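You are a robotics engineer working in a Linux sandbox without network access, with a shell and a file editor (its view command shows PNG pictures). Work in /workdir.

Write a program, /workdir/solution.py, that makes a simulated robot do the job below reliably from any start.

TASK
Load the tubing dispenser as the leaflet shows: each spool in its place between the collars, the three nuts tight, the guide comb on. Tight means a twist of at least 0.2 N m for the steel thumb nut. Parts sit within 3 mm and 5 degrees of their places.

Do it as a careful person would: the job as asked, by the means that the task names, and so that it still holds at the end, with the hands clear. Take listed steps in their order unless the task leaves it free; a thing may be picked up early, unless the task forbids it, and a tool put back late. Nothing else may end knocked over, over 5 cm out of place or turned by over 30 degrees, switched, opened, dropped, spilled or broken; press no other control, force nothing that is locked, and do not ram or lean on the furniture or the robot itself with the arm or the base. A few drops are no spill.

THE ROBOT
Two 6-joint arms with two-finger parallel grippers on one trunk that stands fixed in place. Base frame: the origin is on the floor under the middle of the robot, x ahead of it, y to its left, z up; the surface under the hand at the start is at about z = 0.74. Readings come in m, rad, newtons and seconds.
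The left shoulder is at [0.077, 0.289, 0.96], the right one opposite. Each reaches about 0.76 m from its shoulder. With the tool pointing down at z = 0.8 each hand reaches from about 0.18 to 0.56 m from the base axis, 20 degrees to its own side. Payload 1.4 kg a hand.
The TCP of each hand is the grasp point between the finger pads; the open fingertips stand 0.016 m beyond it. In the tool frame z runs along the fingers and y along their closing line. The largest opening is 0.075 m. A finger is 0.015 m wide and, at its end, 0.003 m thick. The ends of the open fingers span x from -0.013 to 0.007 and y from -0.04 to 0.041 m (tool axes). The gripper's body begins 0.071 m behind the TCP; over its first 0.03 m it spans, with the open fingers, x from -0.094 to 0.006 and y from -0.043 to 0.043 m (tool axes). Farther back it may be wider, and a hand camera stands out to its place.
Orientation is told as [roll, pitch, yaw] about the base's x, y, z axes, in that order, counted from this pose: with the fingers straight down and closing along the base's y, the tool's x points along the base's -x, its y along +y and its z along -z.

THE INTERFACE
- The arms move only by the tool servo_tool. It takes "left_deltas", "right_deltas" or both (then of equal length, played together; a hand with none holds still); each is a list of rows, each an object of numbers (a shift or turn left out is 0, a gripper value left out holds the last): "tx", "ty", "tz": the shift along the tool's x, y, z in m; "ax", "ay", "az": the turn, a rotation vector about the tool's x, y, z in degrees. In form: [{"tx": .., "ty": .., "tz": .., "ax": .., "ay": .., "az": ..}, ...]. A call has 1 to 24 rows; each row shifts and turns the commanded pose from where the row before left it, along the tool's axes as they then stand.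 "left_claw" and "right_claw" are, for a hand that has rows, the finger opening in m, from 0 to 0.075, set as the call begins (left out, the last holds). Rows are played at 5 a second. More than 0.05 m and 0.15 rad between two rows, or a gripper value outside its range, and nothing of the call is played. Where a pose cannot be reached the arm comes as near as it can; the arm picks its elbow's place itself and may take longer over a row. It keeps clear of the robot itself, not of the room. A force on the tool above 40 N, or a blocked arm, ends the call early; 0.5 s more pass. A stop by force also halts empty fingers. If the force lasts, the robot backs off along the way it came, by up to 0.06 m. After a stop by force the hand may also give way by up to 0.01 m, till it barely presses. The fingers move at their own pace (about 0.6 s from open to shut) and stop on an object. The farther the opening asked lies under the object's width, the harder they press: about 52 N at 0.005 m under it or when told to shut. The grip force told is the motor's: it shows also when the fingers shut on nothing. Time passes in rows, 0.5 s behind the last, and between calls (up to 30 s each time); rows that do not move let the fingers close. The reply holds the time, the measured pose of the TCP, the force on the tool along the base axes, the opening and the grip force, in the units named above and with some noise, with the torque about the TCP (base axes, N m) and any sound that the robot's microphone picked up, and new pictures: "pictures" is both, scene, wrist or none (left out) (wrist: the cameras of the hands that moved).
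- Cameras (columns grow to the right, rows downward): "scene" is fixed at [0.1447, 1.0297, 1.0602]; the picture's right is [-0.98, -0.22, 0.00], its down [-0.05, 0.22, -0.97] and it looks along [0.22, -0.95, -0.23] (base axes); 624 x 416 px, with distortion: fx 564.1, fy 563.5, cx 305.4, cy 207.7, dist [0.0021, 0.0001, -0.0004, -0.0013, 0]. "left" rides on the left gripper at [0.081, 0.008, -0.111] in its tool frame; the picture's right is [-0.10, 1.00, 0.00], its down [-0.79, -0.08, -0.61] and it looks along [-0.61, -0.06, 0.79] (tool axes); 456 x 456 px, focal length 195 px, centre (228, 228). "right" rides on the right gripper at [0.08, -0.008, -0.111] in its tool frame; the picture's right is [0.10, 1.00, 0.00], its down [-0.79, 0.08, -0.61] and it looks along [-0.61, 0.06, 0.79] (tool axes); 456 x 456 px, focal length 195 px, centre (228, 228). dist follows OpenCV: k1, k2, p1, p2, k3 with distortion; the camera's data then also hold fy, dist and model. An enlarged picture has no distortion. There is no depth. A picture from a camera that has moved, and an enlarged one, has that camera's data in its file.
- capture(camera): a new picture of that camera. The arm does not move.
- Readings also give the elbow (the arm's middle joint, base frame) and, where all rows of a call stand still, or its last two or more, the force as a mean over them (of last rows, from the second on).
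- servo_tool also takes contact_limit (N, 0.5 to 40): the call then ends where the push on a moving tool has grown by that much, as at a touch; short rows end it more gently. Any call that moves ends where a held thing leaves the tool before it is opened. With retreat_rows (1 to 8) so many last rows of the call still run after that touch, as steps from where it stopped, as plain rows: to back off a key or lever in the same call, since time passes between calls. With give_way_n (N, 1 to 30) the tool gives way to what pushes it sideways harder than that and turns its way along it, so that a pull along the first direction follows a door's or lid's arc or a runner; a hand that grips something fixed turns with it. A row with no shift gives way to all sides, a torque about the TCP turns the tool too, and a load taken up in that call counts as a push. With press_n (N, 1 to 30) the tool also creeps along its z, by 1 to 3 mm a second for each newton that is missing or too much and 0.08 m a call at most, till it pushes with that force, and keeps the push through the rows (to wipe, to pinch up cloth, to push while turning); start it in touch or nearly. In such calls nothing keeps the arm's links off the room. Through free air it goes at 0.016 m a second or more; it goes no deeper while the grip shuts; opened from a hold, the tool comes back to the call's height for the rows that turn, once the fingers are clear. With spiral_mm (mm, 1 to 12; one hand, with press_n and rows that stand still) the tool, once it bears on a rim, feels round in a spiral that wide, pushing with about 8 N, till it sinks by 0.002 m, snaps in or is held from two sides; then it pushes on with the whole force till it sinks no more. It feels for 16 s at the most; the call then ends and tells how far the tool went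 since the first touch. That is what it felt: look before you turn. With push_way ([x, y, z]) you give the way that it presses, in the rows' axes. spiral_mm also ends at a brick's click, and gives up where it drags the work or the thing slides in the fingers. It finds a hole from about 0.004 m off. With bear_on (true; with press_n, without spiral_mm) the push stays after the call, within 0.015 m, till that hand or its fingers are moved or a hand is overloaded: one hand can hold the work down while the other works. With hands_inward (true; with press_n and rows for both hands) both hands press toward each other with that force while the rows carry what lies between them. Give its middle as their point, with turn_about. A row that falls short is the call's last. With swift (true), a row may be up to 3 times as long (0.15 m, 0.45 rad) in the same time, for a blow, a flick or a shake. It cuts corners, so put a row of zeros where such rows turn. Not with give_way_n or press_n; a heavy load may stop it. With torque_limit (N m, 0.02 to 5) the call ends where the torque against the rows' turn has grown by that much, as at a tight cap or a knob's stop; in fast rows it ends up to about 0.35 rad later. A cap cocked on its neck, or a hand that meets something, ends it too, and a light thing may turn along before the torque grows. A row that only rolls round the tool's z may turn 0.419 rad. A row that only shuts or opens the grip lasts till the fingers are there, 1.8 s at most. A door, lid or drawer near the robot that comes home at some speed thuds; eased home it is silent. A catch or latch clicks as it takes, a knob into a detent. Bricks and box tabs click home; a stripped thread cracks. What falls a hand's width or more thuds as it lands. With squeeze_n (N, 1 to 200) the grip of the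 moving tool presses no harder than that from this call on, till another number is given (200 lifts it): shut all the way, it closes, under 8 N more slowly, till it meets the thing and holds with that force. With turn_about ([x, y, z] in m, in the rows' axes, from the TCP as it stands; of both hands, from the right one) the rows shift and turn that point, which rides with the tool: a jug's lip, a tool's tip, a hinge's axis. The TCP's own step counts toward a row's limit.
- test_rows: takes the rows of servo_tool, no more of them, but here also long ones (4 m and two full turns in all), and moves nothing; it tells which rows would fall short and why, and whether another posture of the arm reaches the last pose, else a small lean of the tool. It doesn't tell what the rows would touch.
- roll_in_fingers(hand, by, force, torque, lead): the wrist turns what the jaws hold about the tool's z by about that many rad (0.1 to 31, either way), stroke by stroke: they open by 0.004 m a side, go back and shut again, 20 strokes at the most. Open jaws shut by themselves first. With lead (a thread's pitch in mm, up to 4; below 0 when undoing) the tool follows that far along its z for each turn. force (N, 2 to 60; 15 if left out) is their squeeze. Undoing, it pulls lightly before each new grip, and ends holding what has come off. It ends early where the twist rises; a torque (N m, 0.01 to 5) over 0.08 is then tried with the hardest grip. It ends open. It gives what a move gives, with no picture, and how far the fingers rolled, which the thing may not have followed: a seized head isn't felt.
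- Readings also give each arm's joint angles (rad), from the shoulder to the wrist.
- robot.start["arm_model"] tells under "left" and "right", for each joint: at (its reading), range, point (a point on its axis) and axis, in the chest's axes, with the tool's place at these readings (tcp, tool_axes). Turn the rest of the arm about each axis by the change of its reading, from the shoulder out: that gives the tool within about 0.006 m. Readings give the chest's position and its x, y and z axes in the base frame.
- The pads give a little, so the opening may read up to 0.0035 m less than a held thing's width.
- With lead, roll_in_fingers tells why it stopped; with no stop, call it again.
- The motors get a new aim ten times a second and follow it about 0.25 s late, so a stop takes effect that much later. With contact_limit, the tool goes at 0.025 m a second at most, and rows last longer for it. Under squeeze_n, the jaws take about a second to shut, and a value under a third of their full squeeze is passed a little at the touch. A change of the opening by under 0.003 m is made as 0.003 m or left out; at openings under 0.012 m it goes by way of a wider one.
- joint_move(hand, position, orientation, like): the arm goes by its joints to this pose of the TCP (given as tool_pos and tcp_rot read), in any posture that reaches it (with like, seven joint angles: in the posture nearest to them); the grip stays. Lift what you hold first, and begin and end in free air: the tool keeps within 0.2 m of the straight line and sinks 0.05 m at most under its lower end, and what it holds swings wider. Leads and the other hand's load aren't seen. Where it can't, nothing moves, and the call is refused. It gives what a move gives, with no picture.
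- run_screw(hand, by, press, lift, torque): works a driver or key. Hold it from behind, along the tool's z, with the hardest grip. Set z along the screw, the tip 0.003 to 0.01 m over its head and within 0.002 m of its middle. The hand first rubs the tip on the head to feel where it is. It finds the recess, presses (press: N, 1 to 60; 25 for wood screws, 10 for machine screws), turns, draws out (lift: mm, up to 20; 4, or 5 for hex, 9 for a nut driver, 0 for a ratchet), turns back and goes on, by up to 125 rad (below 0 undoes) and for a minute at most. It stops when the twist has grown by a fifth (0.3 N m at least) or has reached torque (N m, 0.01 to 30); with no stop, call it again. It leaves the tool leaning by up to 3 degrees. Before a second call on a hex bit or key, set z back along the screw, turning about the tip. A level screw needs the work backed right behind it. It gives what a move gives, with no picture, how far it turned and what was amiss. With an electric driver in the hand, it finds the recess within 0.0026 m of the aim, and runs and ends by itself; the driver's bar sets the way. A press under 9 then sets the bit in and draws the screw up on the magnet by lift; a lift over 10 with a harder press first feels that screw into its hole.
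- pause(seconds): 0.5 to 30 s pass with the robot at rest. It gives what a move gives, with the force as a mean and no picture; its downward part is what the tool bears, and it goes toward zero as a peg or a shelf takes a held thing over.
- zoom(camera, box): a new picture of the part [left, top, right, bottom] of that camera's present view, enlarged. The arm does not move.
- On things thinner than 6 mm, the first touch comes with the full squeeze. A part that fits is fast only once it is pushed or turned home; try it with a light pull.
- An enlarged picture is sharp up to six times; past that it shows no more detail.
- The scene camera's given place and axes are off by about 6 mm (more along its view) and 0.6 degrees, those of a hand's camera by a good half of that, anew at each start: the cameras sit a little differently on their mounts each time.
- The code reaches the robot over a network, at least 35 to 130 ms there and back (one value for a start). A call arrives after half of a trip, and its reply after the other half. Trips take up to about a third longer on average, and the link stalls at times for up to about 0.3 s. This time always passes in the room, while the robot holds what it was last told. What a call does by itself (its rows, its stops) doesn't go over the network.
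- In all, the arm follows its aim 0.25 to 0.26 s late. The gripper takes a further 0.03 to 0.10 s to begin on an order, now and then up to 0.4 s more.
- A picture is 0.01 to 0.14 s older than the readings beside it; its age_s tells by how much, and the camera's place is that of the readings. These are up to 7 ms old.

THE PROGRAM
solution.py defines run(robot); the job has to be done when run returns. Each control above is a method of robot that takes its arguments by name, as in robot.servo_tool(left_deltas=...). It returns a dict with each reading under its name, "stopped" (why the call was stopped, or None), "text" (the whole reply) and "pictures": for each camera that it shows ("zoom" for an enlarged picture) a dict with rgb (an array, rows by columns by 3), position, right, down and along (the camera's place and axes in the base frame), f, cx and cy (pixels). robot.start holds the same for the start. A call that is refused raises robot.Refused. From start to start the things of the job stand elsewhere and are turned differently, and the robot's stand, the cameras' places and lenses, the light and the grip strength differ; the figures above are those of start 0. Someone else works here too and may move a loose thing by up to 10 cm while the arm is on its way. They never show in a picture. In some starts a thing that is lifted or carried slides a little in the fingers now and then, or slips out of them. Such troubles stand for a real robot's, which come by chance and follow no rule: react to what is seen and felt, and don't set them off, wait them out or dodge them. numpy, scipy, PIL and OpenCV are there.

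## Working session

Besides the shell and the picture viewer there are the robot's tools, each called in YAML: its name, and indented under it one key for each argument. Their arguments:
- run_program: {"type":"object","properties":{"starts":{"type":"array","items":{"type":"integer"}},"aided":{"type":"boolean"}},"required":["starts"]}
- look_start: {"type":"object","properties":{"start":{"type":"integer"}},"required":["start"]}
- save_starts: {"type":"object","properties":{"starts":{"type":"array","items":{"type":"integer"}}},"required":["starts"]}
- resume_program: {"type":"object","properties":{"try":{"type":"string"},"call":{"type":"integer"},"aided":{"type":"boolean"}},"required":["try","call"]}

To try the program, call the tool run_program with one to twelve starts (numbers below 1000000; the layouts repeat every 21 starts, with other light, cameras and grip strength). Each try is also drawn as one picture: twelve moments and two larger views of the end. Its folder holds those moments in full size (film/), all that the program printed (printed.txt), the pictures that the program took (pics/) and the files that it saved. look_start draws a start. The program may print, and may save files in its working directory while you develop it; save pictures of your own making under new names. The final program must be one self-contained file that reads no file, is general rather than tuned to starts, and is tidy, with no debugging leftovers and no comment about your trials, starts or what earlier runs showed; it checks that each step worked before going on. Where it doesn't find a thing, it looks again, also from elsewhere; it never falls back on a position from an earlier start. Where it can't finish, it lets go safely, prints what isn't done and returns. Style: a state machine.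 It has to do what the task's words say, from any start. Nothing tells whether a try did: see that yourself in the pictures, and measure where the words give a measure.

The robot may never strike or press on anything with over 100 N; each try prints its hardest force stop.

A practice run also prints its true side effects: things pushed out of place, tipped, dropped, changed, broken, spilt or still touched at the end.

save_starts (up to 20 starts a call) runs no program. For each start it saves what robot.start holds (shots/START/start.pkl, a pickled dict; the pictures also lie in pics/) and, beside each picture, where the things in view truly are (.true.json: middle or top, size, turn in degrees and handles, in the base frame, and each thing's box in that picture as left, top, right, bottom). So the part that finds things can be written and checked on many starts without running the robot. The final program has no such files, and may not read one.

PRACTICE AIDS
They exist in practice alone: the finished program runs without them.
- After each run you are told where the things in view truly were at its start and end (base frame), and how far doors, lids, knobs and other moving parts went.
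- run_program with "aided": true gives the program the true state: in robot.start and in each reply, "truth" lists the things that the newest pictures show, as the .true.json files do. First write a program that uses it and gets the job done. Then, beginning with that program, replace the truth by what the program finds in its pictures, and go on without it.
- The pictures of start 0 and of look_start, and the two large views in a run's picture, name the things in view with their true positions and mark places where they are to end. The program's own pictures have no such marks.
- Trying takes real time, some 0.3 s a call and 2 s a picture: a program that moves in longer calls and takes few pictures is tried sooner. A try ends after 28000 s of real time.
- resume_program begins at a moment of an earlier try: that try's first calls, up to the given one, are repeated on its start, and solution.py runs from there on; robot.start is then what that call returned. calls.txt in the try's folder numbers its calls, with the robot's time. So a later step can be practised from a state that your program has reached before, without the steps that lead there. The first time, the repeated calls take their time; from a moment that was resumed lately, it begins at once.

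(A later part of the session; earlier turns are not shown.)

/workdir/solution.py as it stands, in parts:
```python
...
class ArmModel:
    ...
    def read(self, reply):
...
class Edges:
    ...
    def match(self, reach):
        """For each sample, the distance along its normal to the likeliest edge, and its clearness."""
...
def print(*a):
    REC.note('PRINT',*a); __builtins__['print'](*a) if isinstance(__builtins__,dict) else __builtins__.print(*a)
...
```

```bash
cd /workdir; sed -n 1,59p src/a_geometry.py; cat src/b_shapes.py src/c_belief.py
```

```text
"""Loads the tubing dispenser as its leaflet shows.

The arms are soft and their readings are degrees off, so all fine work is steered by the hand
cameras: one Kalman filter holds the errors of both arms and the poses of all things, and is
corrected by fitting the things' edges to each picture. A state machine takes the leaflet's
steps one by one, and checks each before it goes on.
"""
import contextlib
import functools
import itertools

import cv2
import numpy as np

MM = 0.001
DEG = np.pi / 180
UP = np.array([0.0, 0.0, 1.0])
TABLE = 0.74


# ---------------------------------------------------------------- frames (4 x 4 matrices)

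def rot(vector):
    return cv2.Rodrigues(np.array(vector, float))[0]


def rotvec(matrix):
    return cv2.Rodrigues(np.ascontiguousarray(matrix[:3, :3]))[0].ravel()


def frame(place=(0, 0, 0), axes=np.eye(3)):
    pose = np.eye(4)
    pose[:3, :3], pose[:3, 3] = axes, place
    return pose


def standing(x, y, z, yaw=0.0):
    return frame((x, y, z), rot(UP * yaw))


def inverse(pose):
    return frame(-pose[:3, 3] @ pose[:3, :3], pose[:3, :3].T)


def transform(pose, points):
    return np.asarray(points) @ pose[:3, :3].T + pose[:3, 3]


def shifted(pose, shift):
    return frame(pose[:3, 3] + shift, pose[:3, :3])


def lifted(pose, height):
    return shifted(pose, UP * height)


def turned(pose, vector, about):
    turn = rot(vector)
    return frame(about + turn @ (pose[:3, 3] - about), turn @ pose[:3, :3])
# ---------------------------------------------------------------- shapes

class Drum:
    """An upright cylinder."""

    def __init__(self, radius, low, high, x=0.0, y=0.0, ends=(True, True)):
        self.radius, self.low, self.high = radius * MM, low * MM, high * MM
        self.middle, self.ends = np.array([x, y]) * MM, ends

    def outlines(self, eye):
        lines = [circle(self.radius, z, *self.middle) for z, seen in zip((self.low, self.high), self.ends) if seen]
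        away = eye[:2] - self.middle
        if length(away) > self.radius:
            for sign in (-1, 1):
                angle = np.arctan2(away[1], away[0]) + sign * np.arccos(self.radius / length(away))
                x, y = self.middle + self.radius * np.array([np.cos(angle), np.sin(angle)])
                lines.append(straight((x, y, self.low), (x, y, self.high), (np.cos(angle), np.sin(angle), 0)))
        return lines

    def hides(self, points, eye, grow):
        start, way = points[:, :2] - self.middle, eye - points
        a, b = (way[:, :2] ** 2).sum(1) + 1e-12, (start * way[:, :2]).sum(1)
        root = np.sqrt(np.maximum(b * b - a * ((start ** 2).sum(1) - (self.radius + grow) ** 2), 0))
        caps = np.sort((np.array([self.low - grow, self.high + grow]) - points[:, 2]) / (way[:, 2] + 1e-12), 0)
        return np.maximum((-b - root) / a, caps[0]).clip(0) < np.minimum((-b + root) / a, caps[1]).clip(None, 1)

    def distance(self, points):
        sideways = np.linalg.norm(points[:, :2] - self.middle, axis=1) - self.radius
        return outside(np.stack([sideways, np.maximum(self.low - points[:, 2], points[:, 2] - self.high)], 1))


class Block:
    """A convex solid, given by its faces' outward normals and their distances from the origin."""

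    def __init__(self, normals, offsets):
        scale = np.linalg.norm(normals, axis=1)
        self.normals, self.offsets = np.array(normals) / scale[:, None], np.array(offsets) * MM / scale

    def outlines(self, eye):
        return []

    def hides(self, points, eye, grow):
        rate = (eye - points) @ self.normals.T + 1e-12
        crossing = (self.offsets + grow[:, None] - points @ self.normals.T) / rate
        return np.where(rate < 0, crossing, 0).max(1).clip(0) < np.where(rate > 0, crossing, 1).min(1).clip(None, 1)

    def distance(self, points):
        return outside(points @ self.normals.T - self.offsets)


class Box(Block):
    """A box. If its edges are rounded, only its contour is sought; a tint is the colour that ends there."""

    def __init__(self, xs, ys, zs, rounding=0.0, tint=None):
        self.limits, self.rounding, self.tint = np.array([xs, ys, zs]) * MM, rounding * MM, tint
        offsets = np.array([-xs[0], -ys[0], -zs[0], xs[1], ys[1], zs[1]])
        super().__init__(np.vstack([-np.eye(3), np.eye(3)]), offsets - 0.3 * rounding)

    def outlines(self, eye):
        lines, core = [], self.limits + (self.rounding, -self.rounding)
        for along, a, b in ((0, 1, 2), (1, 2, 0), (2, 0, 1)):
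            for i, j in ((0, 0), (0, 1), (1, 0), (1, 1)):
                ends, out = np.zeros((2, 3)), np.zeros(3)
                ends[:, along], ends[:, a], ends[:, b] = core[along], core[a, i], core[b, j]
                out[a], out[b] = 2 * i - 1, 2 * j - 1
                facing = np.count_nonzero((eye - ends[0]) * out > 0)
                if facing == 1 or (facing == 2 and not self.rounding):
                    normal = np.cross(eye - ends[0], np.eye(3)[along])
                    normal *= np.sign(normal @ out) / length(normal)
                    lines.append(straight(*ends + self.rounding * normal, out, self.tint))
        return lines


def outside(excesses):
    return np.linalg.norm(excesses.clip(0), axis=1) + excesses.max(1).clip(None, 0)


def line(points, tangents, outward, tint=None):
    """Edge samples as rows of: point, tangent, outward direction, colour that falls off outward."""
    columns = points, tangents, outward, (0, 0, 0) if tint is None else tint
    return np.hstack([np.broadcast_to(column, points.shape) for column in columns])


def circle(radius, z, x=0.0, y=0.0):
    angles = np.linspace(0, 2 * np.pi, int(16 + 1.4 * radius / MM), endpoint=False)
    outward = np.stack([np.cos(angles), np.sin(angles), 0 * angles], 1)
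    return line((x, y, z) + radius * outward, np.cross(UP, outward), outward)


def straight(start, end, outward, tint=None):
    span = np.subtract(end, start)
    count = int(np.clip(length(span) / (2.5 * MM), 2, 40))
    return line(start + np.outer((np.arange(count) + 0.5) / count, span), span / length(span), outward, tint)


def lattice(*spans):
    """Points on the faces of a box whose spans are given in mm."""
    ticks = [np.linspace(low, high, int((high - low) / 8) + 2) for low, high in spans]
    points = np.stack(np.meshgrid(*ticks), -1).reshape(-1, 3)
    return points[((points == points.min(0)) | (points == points.max(0))).any(1)] * MM


class Shape:
    """Solids and further edges (holes, printed rings), about the middle of the thing's underside.
    The first solid is the body; the edges of the underside are sought only from below, or on a thing that lies."""

    def __init__(self, solids, marks=(), width=0, height=0, reach=None, weight=0.0, underside=()):
        self.solids, self.marks, self.underside, self.weight = solids, list(marks), list(underside), weight
        self.width, self.height = width * MM, height * MM
        self.round = reach is None
        self.reversible = self.round and not underside
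        self.reach = self.width / 2 if self.round else reach * MM
        if self.round:
            self.skin = np.vstack([circle(self.reach, z)[::2, :3] for z in (0, self.height / 2, self.height)])
        else:
            self.skin = lattice((-width / 2, width / 2), (-reach, reach), (0, height))

    def outlines(self, eye, fallen):
        from_below = eye[2] < 0.6 * length(eye) * fallen
        return [edge for solid in self.solids for edge in solid.outlines(eye)] + self.marks + self.underside * int(from_below)

    def lies_alike(self, first, second):
        """Whether a thing lies about the same in these two poses."""
        middles, cos = [transform(pose, UP * self.height / 2) for pose in (first, second)], first[:3, 2] @ second[:3, 2]
        return length(np.subtract(*middles)) < 0.015 and (abs(cos) if self.reversible else cos) > 0.96

    def resting(self, place, axes):
        """The pose with these axes in which a thing rests on the level of place, with its middle over it."""
        middle = axes[:, 2] * self.height / 2
        return frame(place - (*middle[:2], (self.skin @ axes[2]).min()), axes)


def holes(radius, height, ys=(0,)):
    return [circle(radius * MM, z * MM, 0, y * MM) for y in ys for z in (0, height)]


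def collar(width, height, weight):
    return Shape([Drum(width / 2, 0.7, height - 0.7)], holes(8, height) + holes(width / 2 - 0.7, height),
                 width, height, weight=weight)


def finger_solids(opening):
    """The fingers and the gripper's body in the tool's frame."""
    half = opening / 2 / MM
    solids = [Box((-100, 14), (-70, 70), (-100, -52))]
    for s in (-1, 1):
        sides = [(0, -s, 0), (1, 0, 0.11), (-1, 0, 0.66), (0, 0, 1), (0, 0, -1)]
        solids.append(Block(sides + [(0, s, 0.09)], [-half, 7.7, 18.2, 16, 15, half + 4.3]))
        solids.append(Block(sides + [(0, s, 0.42)], [-half, 8, 18.2, -15, 60, half - 0.7]))
    return solids


def finger_skin(opening):
    """Points on the fingers in the tool's frame."""
    return np.array([(x, sign * (opening / 2 / MM + y), z) for z in np.linspace(-56, 16, 10)
                     for x in np.linspace(0.66 * z - 18.2, 7.7 - 0.11 * z, 3 + int((16 - z) / 10))
                     for y in (0, max(4.3 - 0.09 * z, -0.7 - 0.42 * z)) for sign in (-1, 1)]) * MM


def finger_shape(opening):
    """The outline of the fingers' ends as the hand's camera sees it."""
    corners = np.array([(-31.4, 0, -20.2), (-7.9, 0, 15.65), (5.85, 0, 15.9), (5.85, 2.87, 15.9),
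                        (9.3, 5.6, -15.5), (10.4, 10.9, -31.2)]) * MM + (0, opening / 2, 0)
    marks = []
    for mirror in ((1, -1, 1), (1, 1, 1)):
        for start, end, outward in zip(corners, corners[1:], ((0, -1, 0), (0, -1, 0), UP, (0, 1, 0), (0, 1, 0))):
            trim = 0.15 * (end - start)
            marks.append(straight((start + trim) * mirror, (end - trim) * mirror, np.multiply(outward, mirror), DARK))
    return Shape([], marks, reach=60)


BODY_SKIN = np.vstack([lattice((-96, 12), (-48, 48), (-105, -55)), lattice((-78, -10), (-34, 34), (-200, -105))[::2],
                       lattice((12, 66), (-10, 10), (-120, -104)),
                       transform(frame((0.081, 0, -0.11), rot((0, -38 * DEG, 0))), lattice((-15, 15), (-24, 24), (-18, 12)))])
HAND_CORE = np.array([(-44, 0, -125), (-60, 0, -80), (-20, 0, -80), (-15, 0, -40), (0, 0, -10), (25, 0, -110), (70, 0, -110)]) * MM
BLUISH, REDDISH, DARK = (-0.9, 0, 0.9), (0.9, -0.9, 0), (-0.58, -0.58, -0.58)
RODS = (88, 0, -88)
PLATE_TOP, ROD_SHOULDER, ROD_TOP = 12, 127, 146.5
PIN_X, PIN_YS, PIN_TOP = -50, (110, -110), 23.2
TEETH = [group + offset for group in (70, 0, -70) for offset in (-13, 0, 13)]

BASE = Shape(
    [Box((-65.3, 45.6), (-129.6, 129.6), (2.7, PLATE_TOP), 2, BLUISH)]
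    + [Drum(5.85, PLATE_TOP, ROD_SHOULDER - 1.5, y=y, ends=(False, True)) for y in RODS]
    + [Drum(3.8, ROD_SHOULDER - 1, ROD_TOP - 2.5, y=y, ends=(False, False)) for y in RODS]
    + [Drum(3, PLATE_TOP, PIN_TOP - 1.5, PIN_X, y, ends=(True, False)) for y in PIN_YS],
    [circle(2.95 * MM, (ROD_TOP - 0.2) * MM, 0, y * MM) for y in RODS]
    + [circle(1.9 * MM, PIN_TOP * MM, PIN_X * MM, y * MM) for y in PIN_YS], 110, ROD_TOP, reach=146)
SPOOL = Shape([Drum(26.5, 2, 34, ends=(False, False)), Drum(28, 34, 36), Drum(28, 0, 2)],
              holes(8, 36) + holes(23.5, 36) + holes(26.9, 36), 56, 36, weight=0.55)
NUT = Shape([Drum(12.5, 5, 15, ends=(False, True)), Drum(8, 1.5, 5, ends=(False, False))], [circle(4.35 * MM, 15 * MM)], 26, 15,
            weight=0.55, underside=[circle(radius * MM, z * MM) for radius, z in ((12.5, 5), (7.8, 0), (5.9, 0), (4.35, 1.6))])
BAR = Shape([Box((-13, 13), (-108, 108), (0, 12))], holes(4.7, 12, RODS), 26, 12, reach=109, weight=1.5)
COMB = Shape([Box((-8, 8), (-120, 120), (0, 12), 0.4, REDDISH)]
             + [Box((-4, 4), (y - 2.9, y + 2.9), (11, 30), 1) for y in TEETH],
             holes(3.6, 12, PIN_YS), 16, 30, reach=121, weight=0.9)
COMB_LIES = [frame((-6 * MM * side, 0, 8 * MM * abs(side)), rot((0, side * np.pi / 2, 0))) for side in (0, -1, 1)]
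PLATFORM_FRONT = 172
PLATFORM = Shape([Box((-200, PLATFORM_FRONT), (-445, 445), (790, 865))], reach=480)
SHAPES = {"base": BASE, "brass collar": collar(26, 12, 0.5), "spacer": collar(28, 18, 0.15),
          "white collar": collar(32, 12, 0.1), "spool": SPOOL, "nut": NUT, "bar": BAR, "comb": COMB}

# ---------------------------------------------------------------- what is believed of arms and things

class Belief:
    """The joint covariance of the errors of all members: arms and things."""

    def __init__(self):
        self.cov, self.members = np.zeros((0, 0)), []

    def enrol(self, member, sigmas):
        known = len(self.cov)
        self.cov = np.pad(self.cov, (0, len(sigmas)))
        self.members.append(member)
        member.index = np.arange(known, len(self.cov))
        self.renew(member.index, sigmas)

    def renew(self, index, sigmas, keep=0.0):
        """Lets these errors keep only a part of what is known of them, and adds this much doubt."""
        self.cov[index, :] *= keep
        self.cov[:, index] *= keep
        self.cov[index, index] += np.square(sigmas)

    def correct(self, step):
        for member in self.members:
            member.correct(step[member.index])

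    def snapshot(self):
        return self.cov.copy(), [dict(vars(member)) for member in self.members]

    def restore(self, snapshot):
        self.cov = snapshot[0].copy()
        for member, state in zip(self.members, snapshot[1]):
            vars(member).update(state)


RESTING = np.array([4 * MM, 4 * MM, 0.15 * MM, 0.05 * DEG, 0.05 * DEG, 2 * DEG])


class Thing:
    """A rigid thing; its pose is told in the robot's frame, or in that of the arm or thing that holds it."""

    def __init__(self, belief, kind, shape):
        self.belief, self.kind, self.shape, self.colour = belief, kind, shape, None
        self.pose, self.holder, self.known, self.fallen = np.eye(4), None, False, False
        belief.enrol(self, RESTING)

    def settle(self, pose, sigmas=RESTING, holder=None):
        self.pose = pose if holder is None else inverse(holder.world()) @ pose
        self.holder, self.known = holder, True
        self.belief.renew(self.index, sigmas)

    def doubt(self, sigmas):
        self.belief.renew(self.index, sigmas, keep=1.0)

    def correct(self, step):
        self.pose = frame(self.pose[:3, 3] + step[:3], rot(step[3:]) @ self.pose[:3, :3])

    def world(self):
        return self.pose if self.holder is None else self.holder.world() @ self.pose

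    def place(self):
        return self.world()[:3, 3]

    def skin(self):
        return transform(self.world(), self.shape.skin)

    def distance(self, points):
        local = transform(inverse(self.world()), points)
        return min(solid.distance(local).min() for solid in self.shape.solids)

    def twists(self):
        """How the thing moves with each error of the belief."""
        if self.holder is None:
            matrix, axes = np.zeros((6, len(self.belief.cov))), np.eye(3)
        else:
            matrix, axes = self.holder.twists(), self.holder.world()[:3, :3]
        matrix[:, self.index] = free_twists(self.world(), axes)
        return matrix


CAMERA_MOUNTS = {"left": frame((0.0803, 0.008, -0.1103), rot((-0.4964, -0.5476, 1.6018))),
                 "right": frame((0.0807, -0.008, -0.1101), rot((-0.5332, -0.4842, 1.4155)))}
OFFSET, LOCAL, BACKLASH, SAG, STAND, MOUNT = (slice(6 * i, 6 * i + 6) for i in range(6))
LOCAL_SIGMA = 0.09 * DEG
USUAL_ERRORS = np.concatenate([
    np.array([0, 0, 0, 1.5, 0, 0]) * DEG, np.zeros(6), np.array([-15, -4, -1, -3, -9, -6]) * DEG / 100,
    np.array([0, 0.05, 0.05, 0.4, 1, 0]) * DEG, [6 * MM, 0, 0, 0, -0.4 * DEG, 0], np.zeros(6)])
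ERROR_SIGMAS = np.concatenate([
    np.array([0.7, 1, 1, 2.2, 1.6, 1.6]) * DEG, np.full(6, LOCAL_SIGMA), np.full(6, 0.04 * DEG),
    np.array([0.01, 0.05, 0.1, 0.4, 0.6, 0.01]) * DEG,
    [8 * MM, 4 * MM, 4 * MM], [0.4 * DEG] * 3, [3 * MM] * 3, [0.3 * DEG] * 3])


class ArmModel:
    """Where an arm truly is, given its joint readings and the errors learnt so far."""

    def __init__(self, belief, name):
        self.belief, self.name, self.side = belief, name, 1 if name == "left" else -1
        self.errors, self.way = USUAL_ERRORS.copy(), np.zeros(6)
        self.q, self.opening, self.reply = None, 0.075, None
        belief.enrol(self, ERROR_SIGMAS)
        self.fingers = Thing(belief, "fingers", finger_shape(self.opening))

    def read(self, reply):
        q = np.delete(reply[self.name + "_joint angles"], 2)
        pose, points, axes = forward(q, self.side)
        levers = np.cross(axes, pose[:3, 3] - points)
        q += levers @ np.linalg.solve(levers.T @ levers + 0.01 * np.eye(3), reply[self.name + "_tool_pos"] - pose[:3, 3])
        if self.q is not None and np.abs(q - self.q).max() > 0.0025:
            keep = 0.9 * np.exp(-length(q - self.q) / 0.6)
            self.errors[LOCAL] *= keep
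            self.belief.renew(self.index[LOCAL], np.full(6, LOCAL_SIGMA * np.sqrt(1 - keep ** 2)), keep)
            self.way = np.clip(self.way + (q - self.q) / 0.003, -1, 1)
        self.q, self.opening, self.reply = q, reply[self.name + "_opening"], reply

    def correct(self, step):
        self.errors = self.errors + step

    def doubt(self):
        self.belief.renew(self.index[LOCAL], np.full(6, 3 * LOCAL_SIGMA), keep=1.0)

    def misreading(self, q, way):
        errors = self.errors
        return errors[OFFSET] + errors[LOCAL] + errors[BACKLASH] * way + errors[SAG] * gravity_torques(q, self.side)

    def stand(self):
        errors = self.errors[STAND]
        return turned(frame(errors[:3]), errors[3:], SHOULDER * (1, self.side, 1))

    def world(self):
        return self.stand() @ forward(self.q + self.misreading(self.q, self.way), self.side)[0]

    def hand(self):
        """The pose of the point between the pads."""
        return self.fingers.world()

    def mount(self):
        errors = self.errors[MOUNT]
        return turned(shifted(CAMERA_MOUNTS[self.name], errors[:3]), errors[3:],
                      CAMERA_MOUNTS[self.name][:3, 3] + errors[:3])

    def camera(self):
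        return self.world() @ self.mount()

    def solve(self, hand, way=0.0):
        """The readings at which the hand truly has this pose, and the reach to spare."""
        q, spare = backward(inverse(self.stand()) @ hand @ inverse(self.fingers.pose), self.side)
        q = q - self.misreading(q, way)
        return q, min(spare, 0.15 * (q - LOWEST).min(), 0.15 * (HIGHEST - q).min())

    def twists(self, of_camera=False):
        _, points, axes = forward(self.q + self.misreading(self.q, self.way), self.side)
        joints = twists(points, axes)
        matrix = np.zeros((6, len(self.belief.cov)))
        matrix[:, self.index] = np.hstack([
            joints, joints, joints * self.way, joints * gravity_torques(self.q, self.side),
            free_twists(frame(points[0]), np.eye(3)), free_twists(self.camera(), self.world()[:3, :3]) * of_camera])
        return matrix
```

```bash
cd /workdir; cat src/e_motion.py; cat src/d_vision.py
```

```text
# ---------------------------------------------------------------- moving an arm

class Trouble(Exception):
    """A step went wrong; the state machine decides how to go on."""


class NoWay(Trouble):
    """The arm has not moved, for want of a clear way."""


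ROW_SHIFT, ROW_TURN, CALL_ROWS = 0.048, 0.145, 24
HIGHEST_HAND = TABLE + 0.29
BIAS = np.array([0, -2, -2, -1, 0, 0.5]) / 1000
FRICTION = np.array([4.4, 4.2, 9, 10.3, 8, 6.4]) / 1000
LOAD_FRICTION = np.array([0, 1.26, 0, 0, 0, 0]) / 1000
STIFFNESS = np.array([80, 80, 80, 40, 10, 10])
GRIP_POINT = np.array([1, 0, 12]) * MM


def paces(first, last, shift, turn=0.1):
    """For each row, the part of the way from first to last that is done; it begins and ends slowly."""
    distance, angle = gap(first, last)
    count = int(np.ceil(max(distance / shift, angle / turn))) + 2
    pace = np.minimum(np.minimum(np.arange(count) + 1.0, np.arange(count, 0, -1) - 0.5) / 2.5, 1) ** 1.5
    return np.cumsum(pace) / pace.sum()


class Arm(ArmModel):
    """Moves a hand to true poses. The aim, the joint angles commanded, leads by the lag of friction and load."""

    def __init__(self, robot, belief, name):
        super().__init__(belief, name)
        self.robot = robot
        self.begin_at(robot.start)
        picture = robot.start["pictures"][name]
        self.lens = picture["f"], np.array([picture["cx"], picture["cy"]]), len(picture["rgb"])
        self.fingers.settle(self.world(), [0.5 * MM] * 3 + [0.2 * DEG] * 3, self)

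    def begin_at(self, reply):
        """At the start, and after a stop of either arm, the commanded pose is the measured one."""
        self.read(reply)
        self.aim, self.command, self.astray = self.q, forward(self.q, self.side)[0], False

    def load(self):
        return next((thing for thing in self.belief.members
                     if getattr(thing, "holder", None) is self and thing is not self.fingers), None)

    def play(self, aims, opening=None, **options):
        """Takes the aim through these joint angles, in one row each unless that is too far."""
        path = [self.aim]
        for goal in np.clip(aims, LOWEST + (0, 0, 0.3, 0, 0, 0), HIGHEST):
            distance, angle = gap(forward(path[-1], self.side)[0], forward(goal, self.side)[0])
            path += list(np.linspace(path[-1], goal, int(1.05 * max(distance / ROW_SHIFT, angle / ROW_TURN)) + 2)[1:])
        if opening is not None:
            options[self.name + "_claw"] = float(np.clip(opening, 0, 0.075))
        for first in range(1, len(path), CALL_ROWS):
            self.send(path[first:first + CALL_ROWS], options)

    def send(self, aims, options):
        """One call. The rows are rounded as the robot rounds them, so that the commanded pose stays known."""
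        rows, command = [], self.command
        for aim in aims:
            step = inverse(command) @ forward(aim, self.side)[0]
            shift, turn = step[:3, 3].round(4), (rotvec(step) / DEG).round(2)
            command = command @ frame(shift, rot(turn * DEG))
            rows.append(dict(zip(("tx", "ty", "tz", "ax", "ay", "az"), [*shift.tolist(), *turn.tolist()])))
        self.read(self.robot.servo_tool(**{self.name + "_deltas": rows}, **options))
        self.aim, self.command = aims[-1], command
        if self.reply["stopped"]:
            for member in self.belief.members:
                if isinstance(member, Arm):
                    member.begin_at(self.reply)
            raise Trouble(f"the {self.name} arm was {self.reply['stopped']}")
        if self.astray or "out of reach" in self.reply["text"]:
            self.regain()

    def regain(self):
        """Commands the pose that the hand has, since a row that fell short leaves the commanded one unknown.
        If that is refused here, it is done after the next call."""
        self.aim, self.astray = self.q + self.lags(self.q)[0], True
        self.command = forward(self.aim, self.side)[0]
        with contextlib.suppress(self.robot.Refused):
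            self.read(self.robot.joint_move(hand=self.name, position=self.command[:3, 3].tolist(),
                                            orientation=angles_of(self.command).tolist(), like=np.insert(self.aim, 2, 0).tolist()))
            self.astray = False
        REC.note("   PRINT regained", (self.aim - self.q) / MM)

    def grip(self, opening, **options):
        self.play([self.aim], opening, **options)

    def lags(self, q):
        """How far the aim must lead the joints to hold them here, and how much more to move them."""
        pose, points, axes = forward(q, self.side)
        weight = self.load().shape.weight if self.load() else 0.0
        return (BIAS + weight * np.cross(axes, pose[:3, 3] - points)[:, 2] / STIFFNESS,
                FRICTION + LOAD_FRICTION * np.abs(gravity_torques(q, self.side)))

    def twist(self):
        """The torque with which the hand turns what it holds clockwise, as seen from above."""
        return self.reply[self.name + "_moment"][2]

    def follow(self, poses, wait=0, **options):
        """Takes the hand through the poses, after so many rows of waiting."""
        q, way, travel = self.q.copy(), self.way.copy(), np.zeros(6)
        bias, friction = self.lags(q)
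        pull = np.clip((self.aim - q - bias) / friction, -1.3, 1.3)
        aims = [self.aim] * wait
        for pose in poses:
            step = self.solve(pose, way)[0] - q
            step *= np.abs(step) > 0.0005
            travel = np.where(step * travel < 0, 0, travel) + step
            way, q, pull = np.clip(way + step / 0.003, -1, 1), q + step, np.where(step, np.sign(step), pull)
            bias, friction = self.lags(q)
            aims.append(q + bias + pull * friction)
        self.play(aims, **options)
        REC.notes.append((REC.n(), self.name, q.copy(), self.q.copy(), self.aim.copy(), pull.copy(), travel.copy(), True, bias, friction, self.opening, REC.load(self), REC.state))
        moved = np.abs(travel) > 0.008
        self.way[moved] = pull[moved]

    def move(self, goal, shift=0.03, **options):
        start = self.hand()
        self.follow([between(start, goal, part) for part in paces(start, goal, shift)], **options)

    def sink(self, depth, **options):
        """Lowers the aim as it is, so that each joint goes on against the same friction."""
        aimed = forward(self.aim, self.side)[0]
        self.play([backward(lifted(aimed, -depth * part), self.side)[0]
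                   for part in paces(aimed, lifted(aimed, depth), 0.007)], **options)

    def land(self, goal, points, within):
        """Comes down on goal, and does so again while these points of the hand miss their places sideways."""
        allowance = np.zeros(3)
        for tolerance in (*within * 1.15 ** np.arange(7), 5 * MM):
            self.move(shifted(goal, allowance), shift=0.01)
            misses = transform(goal, points) - transform(self.hand(), points)
            REC.note("   land", misses[:, :2].ravel() / MM, "high", -misses[:, 2] / MM)
            if (np.linalg.norm(misses[:, :2], axis=1).max() < tolerance
                    and np.abs(misses[:, 2]).max() < 2 * MM + tolerance / 2):
                return
            if np.abs(misses).max() > 0.016:
                break
            allowance = np.clip(allowance + 0.35 * misses.mean(0), -4 * MM, 4 * MM)
            self.move(lifted(goal, 0.012), shift=0.012)
        raise Trouble(f"the {self.name} hand does not get to its goal")

    def route(self, *stops):
        """Poses on a way through these stops on which the joints turn evenly."""
        poses = []
        for first, last in zip(stops, stops[1:]):
            start, end = (backward(pose, self.side)[0] for pose in (first, last))
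            poses += [forward(start + part * (end - start), self.side)[0] for part in paces(first, last, 0.036)]
        return poses

    def above(self, hand):
        """The poses within reach among some that lie above this one and nearer to the shoulder, or behind it."""
        inward = -arm_plane(self.bearing(hand[:3, 3]))[0]
        poses = [shifted(hand, back * inward + up * UP) for back in (0, 0.04, 0.09, 0.16) for up in (0.02, 0.06, 0.11, 0.18)]
        poses.append(shifted(hand, -0.04 * hand[:3, 2]))
        return [pose for pose in poses if pose[2, 3] < HIGHEST_HAND and self.solve(pose)[1] > 5 * MM]

    def look(self, points=None):
        """A picture; it is taken anew if the arm has crept on since its last reading."""
        picture = self.picture(points)
        if length(picture["position"] - (forward(self.q, self.side)[0] @ CAMERA_MOUNTS[self.name])[:3, 3]) > 2 * MM:
            REC.note("   crept")
            self.read(self.robot.pause(seconds=0.8))
            picture = self.picture(points)
        return View(self, picture)

    def picture(self, points, margin=10):
        """What the hand's camera shows; given points, enlarged to a square round them."""
        if points is None:
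            return self.robot.capture(camera=self.name)["pictures"][self.name]
        focal, centre, size = self.lens
        local = transform(inverse(self.camera()), points)
        pixels = (centre + focal * local[:, :2] / local[:, 2:].clip(0.02)).clip(0, size)
        side = int(np.clip(np.ptp(pixels, axis=0).max() + 2 * margin, size / 6, size))
        left, top = (int(value) for value in np.clip((pixels.min(0) + pixels.max(0) - side) / 2, 0, size - side))
        return self.robot.zoom(camera=self.name, box=[left, top, left + side, top + side])["pictures"]["zoom"]

    def gaze(self, target, distance, yaw, tilt):
        """The hand's pose that puts the target this far off in the part of the picture clear of the fingers."""
        axes = hand_axes(yaw, tilt)
        sight = np.array([-0.13, 0, 0.99])
        return frame(target - axes @ (distance * sight + CAMERA_MOUNTS[self.name][:3, 3]), axes)

    def sees(self, hand, points):
        """Whether most of these points are in sight from this pose of the hand, past the robot's platform."""
        eye = (hand @ inverse(self.fingers.pose) @ self.mount())[:3, 3]
        return PLATFORM.solids[0].hides(points, eye, np.zeros(len(points))).mean() < 0.3

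    def reach(self, place):
        return length(place[:2] - SHOULDER[:2] * (1, self.side))

    def bearing(self, place):
        return np.arctan2(place[1] - self.side * SHOULDER[1], place[0] - SHOULDER[0])


# ---------------------------------------------------------------- fitting edges to a picture

FAIR_SCORE, GOOD_SCORE, CLEAR_SCORE, SURE_SCORE = 0.3, 0.42, 0.5, 0.6


def sample(image, pixels):
    pixels = pixels.astype(np.float32).reshape(len(pixels), -1, 2)
    return cv2.remap(image, pixels, None, cv2.INTER_LINEAR, borderMode=cv2.BORDER_REPLICATE)


def gradients(rgb):
    smooth = cv2.GaussianBlur(rgb.astype(np.float32), (0, 0), 0.7)
    return cv2.Scharr(smooth, -1, 1, 0, scale=1 / 32), cv2.Scharr(smooth, -1, 0, 1, scale=1 / 32)


def edge_field(dx, dy):
    """For each pixel, cosine and sine of twice the edge's direction, scaled by how clear the edge is."""
    xx, yy, xy = (dx * dx).sum(2), (dy * dy).sum(2), (dx * dy).sum(2)
    around = cv2.GaussianBlur(xx + yy, (0, 0), 3)
    return np.dstack([xx - yy, 2 * xy]) / (xx + yy + 0.4 * around + 40)[..., None]


def doubled(normals):
    return np.stack([normals[:, 0] ** 2 - normals[:, 1] ** 2, 2 * normals[:, 0] * normals[:, 1]], 1)


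class Edges:
    """The edge samples of some things that a view should show."""

    def __init__(self, view, things, others):
        self.view, self.things = view, things
        eye = view.arm.camera()[:3, 3]
        rows, owners, groups = [], [], []
        for number, thing in enumerate(things):
            for samples in thing.shape.outlines(transform(inverse(thing.world()), eye), thing.fallen):
                rows.append(samples)
                owners += [number] * len(samples)
                groups += [len(rows)] * len(samples)
        self.rows, self.owners = np.vstack(rows), np.array(owners)
        self.project()
        seen = view.shows(self.points, self.pixels, others, things, self.owners)
        groups = np.array(groups)[seen]
        self.rows, self.owners = self.rows[seen], self.owners[seen]
        self.shares = np.minimum(1, 6 / np.bincount(groups)[groups]) if seen.any() else np.zeros(0)
        self.project()

    def project(self):
        poses = np.array([thing.world() for thing in self.things])[self.owners]
        offsets, tangents, outward = (np.einsum("nij,nj->ni", poses[:, :3, :3], self.rows[:, k:k + 3])
                                      for k in (0, 3, 6))
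        self.points = offsets + poses[:, :3, 3]
        self.pixels, self.depths, self.slopes = self.view.project(self.points)
        along = np.einsum("nij,nj->ni", self.slopes, tangents)
        normals = along[:, ::-1] * (1, -1) / (np.linalg.norm(along, axis=1, keepdims=True) + 1e-9)
        inward = np.einsum("ni,nij,nj->n", normals, self.slopes, outward) < 0
        self.normals = np.where(inward[:, None], -normals, normals)

    def jacobian(self, directions):
        """How far each sample moves along its direction in the picture with each error of the belief."""
        push = np.einsum("ni,nij->nj", directions, self.slopes)
        wrenches = np.hstack([push, np.cross(self.points, push)])
        camera = self.view.arm.twists(of_camera=True)
        matrix = np.zeros((len(push), camera.shape[1]))
        for number in np.unique(self.owners):
            own = self.owners == number
            matrix[own] = wrenches[own] @ (self.things[number].twists() - camera)
        return matrix

    def evenly(self, merits):
        """Rates the merits of the samples of one thing by their mean in each of four directions of the picture,
        so that a straight edge or a corner doesn't pass for the thing."""
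        tangents = self.rows[:, 3:6] @ self.things[0].world()[:3, :3].T
        lengths = np.linalg.norm(np.einsum("nij,nj->ni", self.slopes, tangents), axis=1) * self.depths / self.view.f
        weights = np.cos(2 * np.arctan2(*self.normals.T)[:, None] - np.arange(4) * np.pi / 2).clip(0) ** 2 * lengths[:, None]
        means = merits @ weights / (weights.sum(0) + 2)
        return (means.mean(-1) + means.min(-1)) / 2

    def noise(self):
        return np.hypot(0.5, 0.2 * MM * self.view.f / self.depths)

    def match(self, reach):
        """For each sample, the distance along its normal to the likeliest edge, and its clearness."""
        steps = np.arange(-reach - 1, reach + 1.01, 0.5)
        pixels = self.pixels[:, None] + steps[:, None] * self.normals[:, None]
        dx, dy = sample(self.view.dx, pixels), sample(self.view.dy, pixels)
        nx, ny = self.normals.T[..., None, None]
        across, along, tints = dx * nx + dy * ny, dy * nx - dx * ny, self.rows[:, None, 9:]
        strength = np.where(tints.any(2), -(across * tints).sum(2) - 0.5 * np.abs((along * tints).sum(2)),
                            np.linalg.norm(across, axis=2) - 0.5 * np.linalg.norm(along, axis=2))
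        before, middle, after = strength[:, :-2], strength[:, 1:-1], strength[:, 2:]
        merit = np.sqrt(middle.clip(0)) * np.exp(-0.5 * (steps[1:-1] / reach) ** 2) * (middle >= before) * (middle > after)
        best = np.arange(len(merit)), merit.argmax(1)
        bend = np.minimum(before[best] - 2 * middle[best] + after[best], -1e-6)
        distances = steps[1:-1][best[1]] + 0.25 * np.clip((before[best] - after[best]) / bend, -1, 1)
        return distances, np.clip((middle[best] - 2) / 10, 0, 1) * (merit[best] > 0)


class View:
    """A picture from a hand's camera, taken with the arm where it now is."""

    def __init__(self, arm, picture):
        self.arm, self.belief = arm, arm.belief
        self.rgb, self.f = np.ascontiguousarray(picture["rgb"]), picture["f"]
        self.centre = np.array([picture["cx"], picture["cy"]]) - 0.5
        self.dx, self.dy = gradients(self.rgb)
        self.field = edge_field(self.dx, self.dy)

    def project(self, points):
        """Pixels and depths of points, and how the pixels change with the points."""
        camera = self.arm.camera()
        local = transform(inverse(camera), points)
        depths = np.maximum(local[:, 2], 1e-3)
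        flat = local[:, :2] / depths[:, None]
        slopes = (camera[:3, :2].T - flat[..., None] * camera[:3, 2]) * (self.f / depths)[:, None, None]
        return self.centre + self.f * flat, depths, slopes

    def frames(self, points):
        """Whether a fair part of these points lies in the picture, and they don't look too small."""
        pixels, depths, _ = self.project(points)
        inside = ((pixels > 0) & (pixels < self.rgb.shape[1::-1])).all(1)
        return inside.mean() > 0.08 and depths.mean() < 2.1 * MM * self.f

    def shows(self, points, pixels, others, things=(), owners=None):
        """Which points lie in the picture, hidden neither by the hand nor by a thing."""
        seen = ((pixels > 3) & (pixels < np.array(self.rgb.shape[1::-1]) - 4)).all(1)
        eye = self.arm.camera()[:3, 3]
        screens = [(thing, thing.shape.solids) for thing in dict.fromkeys([*others, *things])]
        if self.arm.fingers not in things:
            screens.append((self.arm.fingers, finger_solids(self.arm.opening)))
        for thing, solids in screens:
            into = inverse(thing.world())
            local, viewpoint = transform(into, points[seen]), transform(into, eye)
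            own = owners[seen] == things.index(thing) if thing in things else np.zeros(len(local), bool)
            grow = np.where(own, -0.3 * MM, 0.7 * MM)
            hidden = np.zeros(len(local), bool)
            for solid in solids:
                hidden |= solid.hides(local, viewpoint, grow)
            seen[seen] = ~hidden
        return seen

    def search(self, things, others):
        """The correction, within the belief's doubt, that best lays the things' edges on the picture's."""
        edges = Edges(self, things, others)
        root = np.linalg.cholesky(self.belief.cov)
        count = len(edges.rows)
        if count < 8:
            return np.zeros(len(root))
        moves = np.stack([edges.jacobian(np.tile(axis, (count, 1))) @ root for axis in np.eye(2)], 1)
        _, sizes, ways = np.linalg.svd(moves.reshape(2 * count, -1) / np.sqrt(count), full_matrices=False)
        ways, sizes = ways[sizes > 0.4][:6], sizes[sizes > 0.4][:6]
        if not len(ways) or sizes[0] < 1.2:
            return np.zeros(len(root))
        some = np.linspace(0, count - 1, min(count, 250)).astype(int)
        moves, pixels, wanted = (moves[some] @ ways.T).reshape(-1, len(ways)), edges.pixels[some], doubled(edges.normals[some])
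        random = np.random.default_rng(0)
        guesses, blur = random.normal(0, 1.4, (6000, len(ways))), np.clip(sizes[0] / 4, 1.5, 5)
        for _ in range(5):
            field = cv2.GaussianBlur(self.field, (0, 0), blur)
            found = sample(field, pixels + (guesses @ moves.T).reshape(len(guesses), -1, 2))
            merit = np.einsum("gni,ni->g", found, wanted) / len(some) * max(blur, 1.5) - 0.004 * (guesses ** 2).sum(1)
            best = guesses[np.argsort(-merit)[:40]]
            guesses = np.vstack([best, best.repeat(50, 0) + random.normal(0, 1, (2000, len(ways))) * np.minimum(0.6 * blur / sizes, 0.6)])
            blur = max(0.6 * blur, 0.8)
        return root @ ways.T @ best[0]

    def align(self, things, others, total):
        """Gauss-Newton steps from the correction total on; gives the new total, information and scores."""
        prior = np.linalg.inv(self.belief.cov)
        information, edges = prior, None
        for reach in (4, 3, 2.5, 2, 1.5):
            if edges is None or reach == 2.5:
                edges = Edges(self, things, others)
            if len(edges.rows) < 4:
                return total, prior, {thing: (0.0, 0) for thing in things}
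            misses, clearness = edges.match(reach)
            jacobian, step, noise = edges.jacobian(edges.normals), np.zeros(len(prior)), edges.noise()
            for _ in range(3):
                left = misses - jacobian @ step
                weights = edges.shares * clearness / noise ** 2 / (1 + (left / np.maximum(noise, reach / 3)) ** 2)
                information = prior + jacobian.T @ (jacobian * weights[:, None])
                step = np.linalg.solve(information, jacobian.T @ (weights * misses) - prior @ total)
            self.belief.correct(step)
            total = total + step
            edges.project()
        hits = np.sqrt(clearness) * (np.abs(misses - jacobian @ step) < 1.3 * noise)
        self.last = edges, hits
        return total, information, {thing: (hits[own].mean() if own.any() else 0.0, own.sum())
                                    for number, thing in enumerate(things) for own in [edges.owners == number]}

    def fit(self, things, others, sought=()):
        """Corrects the belief by the things that the picture bears out; gives (score, samples) of each.
        A sought thing in the hand tells nothing of the arm's pose, so the rest is then sought as well."""
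        scores = {}
        while things:
            total = np.zeros(len(self.belief.cov))
            groups = [[thing for thing in things if thing in sought]]
            if any(thing.holder is self.arm for thing in sought):
                groups.append([thing for thing in things if thing not in sought])
            for group in filter(None, groups):
                step = self.search(group, others)
                self.belief.correct(step)
                total += step
            total, information, found = self.align(things, others, total)
            scores.update(found)
            if not any(count and score < FAIR_SCORE for score, count in found.values()):
                cov = np.linalg.inv(information)
                self.belief.cov = (cov + cov.T) / 2
                break
            self.belief.correct(-total)
            things = [thing for thing in things if found[thing][0] >= FAIR_SCORE]
        return scores
```

```bash
cd /workdir; cat src/d_vision2.py
```

```text
# ---------------------------------------------------------------- finding things anywhere on the table

AREA, FARTHEST_SIGHT = np.array([(0.1, -0.62), (0.86, 0.72)]), 0.46
TRAY_FLOOR, TRAY_RIM, TABLE_CELL = TABLE + 4 * MM, TABLE + 10 * MM, 5 * MM
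SPOOL_HUES = {"red": (-5, 15), "orange": (23, 12), "yellow": (52, 17), "green": (130, 40), "blue": (222, 35)}


def ramp(value, zero, one):
    return np.clip((value - zero) / (one - zero), 0, 1)


def hue_saturation_value(rgb):
    return np.moveaxis(cv2.cvtColor(np.atleast_3d(rgb).astype(np.float32), cv2.COLOR_RGB2HSV), 2, 0)


def likeness(rgb, kind):
    """How well each pixel has the colour of the upper face of this kind of thing, from 0 to 1."""
    hue, saturation, value = hue_saturation_value(rgb)

    def near(wanted, within):
        return ramp(np.abs(wrap(hue - wanted, 360)), within + 8, within)

    if kind == "base":
        return near(218, 25) * ramp(saturation, 0.15, 0.28)
    if kind == "comb":
        return near(0, 10) * ramp(saturation, 0.4, 0.55)
    if kind == "brass collar":
        return near(52, 14) * ramp(saturation, 0.25, 0.45)
    if kind == "table":
        return near(30, 12) * ramp(saturation, 0.08, 0.14) * ramp(saturation, 0.55, 0.48) * ramp(value, 50, 70)
    if kind == "spacer":
        return ramp(value, 115, 85) * ramp(saturation, 0.55, 0.35)
    return ramp(saturation, 0.22, 0.12) * (ramp(value, 60, 100) if kind in ("nut", "bar") else ramp(value, 150, 190))


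def cells(size):
    xs, ys = (np.arange(low, high, size) for low, high in AREA.T)
    return np.stack(np.meshgrid(xs, ys, indexing="ij"), -1)


def from_above(view, z, size):
    """The picture as seen from above on the level z: colours, which cells it shows, and their places."""
    places = cells(size)
    camera = view.arm.camera()
    local = (np.dstack([places, np.full(places.shape[:2], z)]) - camera[:3, 3]) @ camera[:3, :3]
    pixels = view.centre + view.f * local[..., :2] / local[..., 2:].clip(0.01)
    coarse = np.dstack(np.meshgrid(*(np.arange(2, side, 4.0) for side in view.rgb.shape[1::-1])))
    rays = np.dstack([(coarse - view.centre) / view.f, np.ones(coarse.shape[:2])]).reshape(-1, 3)
    clear = view.shows(transform(camera, 0.2 * rays), coarse.reshape(-1, 2), []).reshape(coarse.shape[:2])
    clear = cv2.erode(clear.astype(np.float32), np.ones((3, 3)), borderType=cv2.BORDER_CONSTANT, borderValue=0)
    shown = (sample(clear, pixels / 4 - 0.5) > 0.5) & (local[..., 2] > 0.03) & (local[..., 2] < view.f * 3.2 * MM)
    return sample(view.rgb, pixels), shown, places


def peaks(merit, least, apart):
    tops = np.argwhere((merit > least) & (merit >= cv2.dilate(merit, np.ones((apart, apart)))))
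    return sorted(map(tuple, tops), key=lambda cell: -merit[cell])[:10]


def round_candidates(view, kind):
    """Merits and poses of places that show the upper face of a round thing of this kind."""
    shape, size = SHAPES[kind], 1.25 * MM
    rgb, shown, places = from_above(view, TRAY_FLOOR + shape.height, size)
    half = int(shape.reach / size) + 6
    across, down = np.meshgrid(*[np.arange(-half, half + 1.0) * size] * 2)
    radii, twice = np.hypot(across, down), 2 * np.arctan2(down, across)
    bore = 4.2 * MM if kind == "nut" else 7.6 * MM

    def mean_over(image, weights):
        return cv2.filter2D(image.astype(np.float32), -1, weights.astype(np.float32)) / np.abs(weights).sum()

    field = edge_field(*gradients(rgb)) * shown[..., None]
    rim = np.exp(-0.5 * ((radii - shape.reach) / size) ** 2)
    roundness = (mean_over(field[..., 0], rim * np.cos(twice)) + mean_over(field[..., 1], rim * np.sin(twice)))
    colour = likeness(rgb, kind) * shown
    face = mean_over(colour, (radii > bore + 1.5 * MM) & (radii < min(shape.reach - 1.5 * MM, 21 * MM)))
    around = mean_over(colour, (radii > shape.reach + 2 * MM) & (radii < shape.reach + 5 * MM))
    merit = roundness * np.clip(face - 0.5 * around, 0, 1)
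    merit *= np.linalg.norm(places - view.arm.camera()[:2, 3], axis=2) < FARTHEST_SIGHT
    return [(merit[cell], standing(*places[cell], TRAY_FLOOR)) for cell in peaks(merit, 0.12, half)]


def long_candidates(view, kind):
    """Merits and poses of places that show a long thing of this kind."""
    box, size = SHAPES[kind].solids[0].limits, 2.5 * MM
    rgb, shown, _ = from_above(view, TABLE + box[2, 1], size)
    alike = likeness(rgb, kind)
    votes = ((alike - (likeness(rgb, "table") if kind == "base" else 1 - alike)) * shown).astype(np.float32)
    inner = tuple(int(span / size) | 1 for span in np.ptp(box[1::-1], axis=1))
    outer = tuple(span + 8 for span in inner)
    side, found, distinct = int(np.hypot(*votes.shape)), [], []
    for yaw in np.arange(-90, 90, 2.0):
        warp = cv2.getRotationMatrix2D((votes.shape[1] / 2, votes.shape[0] / 2), -yaw, 1)
        warp[:, 2] += (side - np.array(votes.shape[::-1])) / 2
        upright = cv2.warpAffine(votes, warp, (side, side))
        inside, whole = (cv2.boxFilter(upright, -1, extent, normalize=False) for extent in (inner, outer))
        merit = 0.65 * inside / np.prod(inner) - 0.35 * (whole - inside) / (np.prod(outer) - np.prod(inner))
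        for cell in peaks(merit, 0.4, 15):
            column, row = cv2.invertAffineTransform(warp) @ (*cell[::-1], 1)
            middle = standing(*(AREA[0] + size * np.array([row, column])), TABLE, yaw * DEG)
            found.append((merit[cell], middle @ frame((-box[0].mean(), 0, 0))))
    for merit, pose in sorted(found, key=lambda each: -each[0]):
        if all(gap(pose, other)[0] > 0.05 for _, other in distinct):
            distinct.append((merit, pose))
    return distinct[:3]


def odd_places(view, thing, others):
    """Places where something of a thing's size, and none of the others, stands out from the ground.
    Those that have its colour and are near its last place come first."""
    if thing.kind == "comb":
        return [pose[:3, 3] for _, pose in long_candidates(view, "comb")]
    size, level = 2.5 * MM, TABLE + 0.7 * thing.shape.height
    rgb, shown, places = from_above(view, level, size)
    points, side = np.insert(places[shown], 2, level, axis=1), int(thing.shape.width / size) | 1
    shown[shown] = view.shows(points, view.project(points)[0], others)
    shown &= np.linalg.norm(places - view.arm.camera()[:2, 3], axis=2) < FARTHEST_SIGHT
    contrast = ramp(np.linalg.norm(rgb.astype(float) - cv2.medianBlur(rgb, 3 * side), axis=2), 15, 50)
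    merit = cv2.GaussianBlur(contrast * (0.6 + 0.4 * likeness(rgb, thing.kind)) * shown, (0, 0), side / 3)
    merit *= np.exp(-np.linalg.norm(places - thing.place()[:2], axis=2) / 0.4)
    return [np.array([*places[cell], TABLE]) for cell in peaks(merit, 0.1, side)]


def is_edge_on(view, thing):
    """Whether a thing is round and its circles look like lines, and so tell nothing."""
    eye = transform(inverse(thing.world()), view.arm.camera()[:3, 3])
    return thing.shape.round and abs(eye[2]) < 0.15 * length(eye)


def likely_lies(view, thing, place, others):
    """The poses of a thing near this place on the table, or on something there, whose edges lie best on the picture's."""
    if thing.kind == "comb":
        return [pose @ lie for _, pose in long_candidates(view, "comb")[:1] for lie in COMB_LIES]
    shape, sight = thing.shape, view.arm.camera()[:3, 3] - place
    ticks, levels = np.linspace(-1, 1, 25) * shape.reach, np.linspace(0, max(shape.height, 0.024), 3)
    shifts = np.array([(x, y, 0) + sight * level / sight[2] for x, y, level in itertools.product(ticks, ticks, levels)])
    field = cv2.GaussianBlur(view.field, (0, 0), 0.045 * shape.reach * view.f / length(sight))

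    def rated(lean, heading):
        thing.pose = shape.resting(place, rot(UP * heading) @ rot((0, lean, 0)))
        edges = Edges(view, [thing], others)
        if len(edges.rows) < 20 or is_edge_on(view, thing):
            return 0.0, thing.pose
        pixels = edges.pixels + (shifts @ edges.slopes.reshape(-1, 3).T).reshape(len(shifts), -1, 2)
        merits = edges.evenly(np.einsum("gni,ni->gn", sample(field, pixels), doubled(edges.normals)))
        return merits.max(), shifted(thing.pose, shifts[merits.argmax()])

    leans = np.array([0, 14, 28, 48, 69, 90] + [152, 166, 180] * bool(shape.underside)) * DEG
    lies = [max((rated(lean, heading) for heading in np.linspace(0, 2 * np.pi, int(26 * np.sin(lean)) + 1, endpoint=False)),
                key=lambda lie: lie[0]) for lean in leans]
    return [pose for _, pose in sorted(lies, key=lambda lie: -lie[0])[:4 + 5 * bool(shape.underside)]]


def top_is_plain(view, nut, others):
    """Whether what shows of a nut's upper face is free of sharp edges, as its underside is not."""
    points = transform(nut.world(), np.vstack([circle(radius * MM, NUT.height)[:, :3] for radius in range(6, 11)]))
    pixels, depths, _ = view.project(points)
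    pixels = pixels[view.shows(points, pixels, others, [nut], np.zeros(len(points), int))]
    if len(pixels) < 20:
        return True
    slopes = np.hypot(sample(view.dx, pixels).mean(2), sample(view.dy, pixels).mean(2))
    return np.percentile(slopes, 90) * view.f * MM / depths.mean() < 26


def all_round_score(view, thing, others):
    """How well the picture shows a thing's edges on all sides."""
    edges = Edges(view, [thing], others)
    if len(edges.rows) < 20 or is_edge_on(view, thing) or (thing.kind == "nut" and not top_is_plain(view, thing, others)):
        return 0.0
    misses, clearness = edges.match(1.5)
    return edges.evenly(np.sqrt(clearness) * (np.abs(misses) < 1.3 * edges.noise()))


def bare_table(view):
    """For each cell of the table, whether the view shows it empty."""
    rgb, shown, _ = from_above(view, TABLE, TABLE_CELL)
    return (likeness(rgb, "table") > 0.5) & shown


def floor_under(view, pose, shape):
    """The level of what a round thing stands on, the table or a tray, as it shows in front of the thing."""
    around = circle(shape.reach + 5 * MM, 0)[:, :3]
    in_front = transform(pose, around[around @ transform(inverse(pose), view.arm.camera()[:3, 3]) > 0])
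    bare = likeness(sample(view.rgb, view.project(in_front)[0]), "table")
    return TABLE if bare.mean() > 0.85 else TRAY_FLOOR


def along_sight(view, pose, level):
    """The pose on this level that looks the same in the view."""
    sight = pose[:3, 3] - view.arm.camera()[:3, 3]
    return shifted(pose, sight * (level - pose[2, 3]) / sight[2])


def spool_colour(view, spool, others):
    """The colour of the tubing on a spool, else that of the ring on its flange; None if too little of them shows."""
    toward = transform(inverse(spool.world()), view.arm.camera()[:3, 3])
    angles, heights = np.meshgrid(np.arctan2(toward[1], toward[0]) + np.linspace(-0.9, 0.9, 9), np.linspace(6, 30, 7))
    tubing = np.dstack([26.7 * np.cos(angles), 26.7 * np.sin(angles), heights]).reshape(-1, 3) * MM
    for points in (transform(spool.world(), each) for each in (tubing, circle(25.2 * MM, SPOOL.height)[:, :3])):
        pixels = view.project(points)[0]
        pixels = pixels[view.shows(points, pixels, others, [spool], np.zeros(len(points), int))]
        if len(pixels) >= 16:
            hue, saturation, value = hue_saturation_value(sample(view.rgb, pixels))
            shares = {name: np.mean((np.abs(wrap(hue - wanted, 360)) < within) & (saturation > 0.25))
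                      for name, (wanted, within) in SPOOL_HUES.items()}
            shares["black"] = np.mean((saturation < 0.25) & (value < 110))
            if max(shares.values()) > 0.6:
                return max(shares, key=shares.get)
    return None


def bar_holes_show(view, pose):
    """Whether two of the three holes of a bar at this pose stand out from its face."""
    holes_and_face = [sample(view.rgb, view.project(transform(pose, [(0, (y + beside) * MM, BAR.height) for y in RODS]))[0])
                      for beside in (0, 11, -11)]
    hole, *face = np.array(holes_and_face, float).mean(axis=(2, 3))
    return np.count_nonzero(hole < 0.85 * np.min(face, axis=0)) >= 2
```

```bash
cd /workdir; cat > dev/final.py <<'E'
# builds the final solution.py from src without the recorder lines, and checks for unused names
import glob, ast, re, collections
lines=[]
for f in sorted(glob.glob('/workdir/src/*.py')):
    text=[l for l in open(f).read().split('\n') if not re.match(r'\s*(REC\.|self\.last = |before = part\.pose$)',l)]
    lines.append('\n'.join(text).strip('\n'))
src='\n\n\n'.join(lines)+'\n'
assert 'REC' not in re.findall(r'\w+',src)
open('/workdir/solution.py','w').write(src)
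tree=ast.parse(src)
loads=collections.Counter(n.id for n in ast.walk(tree) if isinstance(n,ast.Name) and isinstance(n.ctx,ast.Load))
attrs=collections.Counter(n.attr for n in ast.walk(tree) if isinstance(n,ast.Attribute) and isinstance(n.ctx,ast.Load))
for n in ast.walk(tree):
    if isinstance(n,(ast.FunctionDef,ast.ClassDef)) and not loads[n.name] and not attrs[n.name] and n.name not in('run','__init__'): print('unused def',n.name)
    if isinstance(n,ast.Attribute) and isinstance(n.ctx,ast.Store) and not attrs[n.attr]: print('unused attr',n.attr)
    if isinstance(n,ast.FunctionDef):
        used={m.id for m in ast.walk(n) if isinstance(m,ast.Name) and isinstance(m.ctx,ast.Load)}
        for m in ast.walk(n):
            if isinstance(m,ast.Name) and isinstance(m.ctx,ast.Store) and m.id not in used and m.id!='_': print('unused local',n.name,m.id)
        for a in n.args.args:
            if a.arg not in used and a.arg!='self': print('unused arg',n.name,a.arg)
for n in tree.body:
    if isinstance(n,ast.Assign):
        for m in ast.walk(n):
            if isinstance(m,ast.Name) and isinstance(m.ctx,ast.Store) and not loads[m.id]: print('unused global',m.id)
import builtins
stores={n.id for n in ast.walk(tree) if isinstance(n,ast.Name) and isinstance(n.ctx,ast.Store)}|{n.name for n in ast.walk(tree) if isinstance(n,(ast.FunctionDef,ast.ClassDef))}|{n.arg for n in ast.walk(tree) if isinstance(n,ast.arg)}|{'np','cv2','itertools','functools','contextlib','trouble'}|set(dir(builtins))
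print('undefined',set(loads)-stores)
L=src.split('\n'); print(len(L),'lines; longest',max(map(len,L)),'; over 130:',[i+1 for i,l in enumerate(L) if len(l)>130])
E
python3 dev/final.py; python3 -c "import solution"
```

```text
unused arg outlines eye
unused local release part
unused local tighten nut
unused global _
unused global _
undefined set()
2179 lines; longest 144 ; over 130: [354, 703, 1056, 1207, 1544, 1618, 1640]
```

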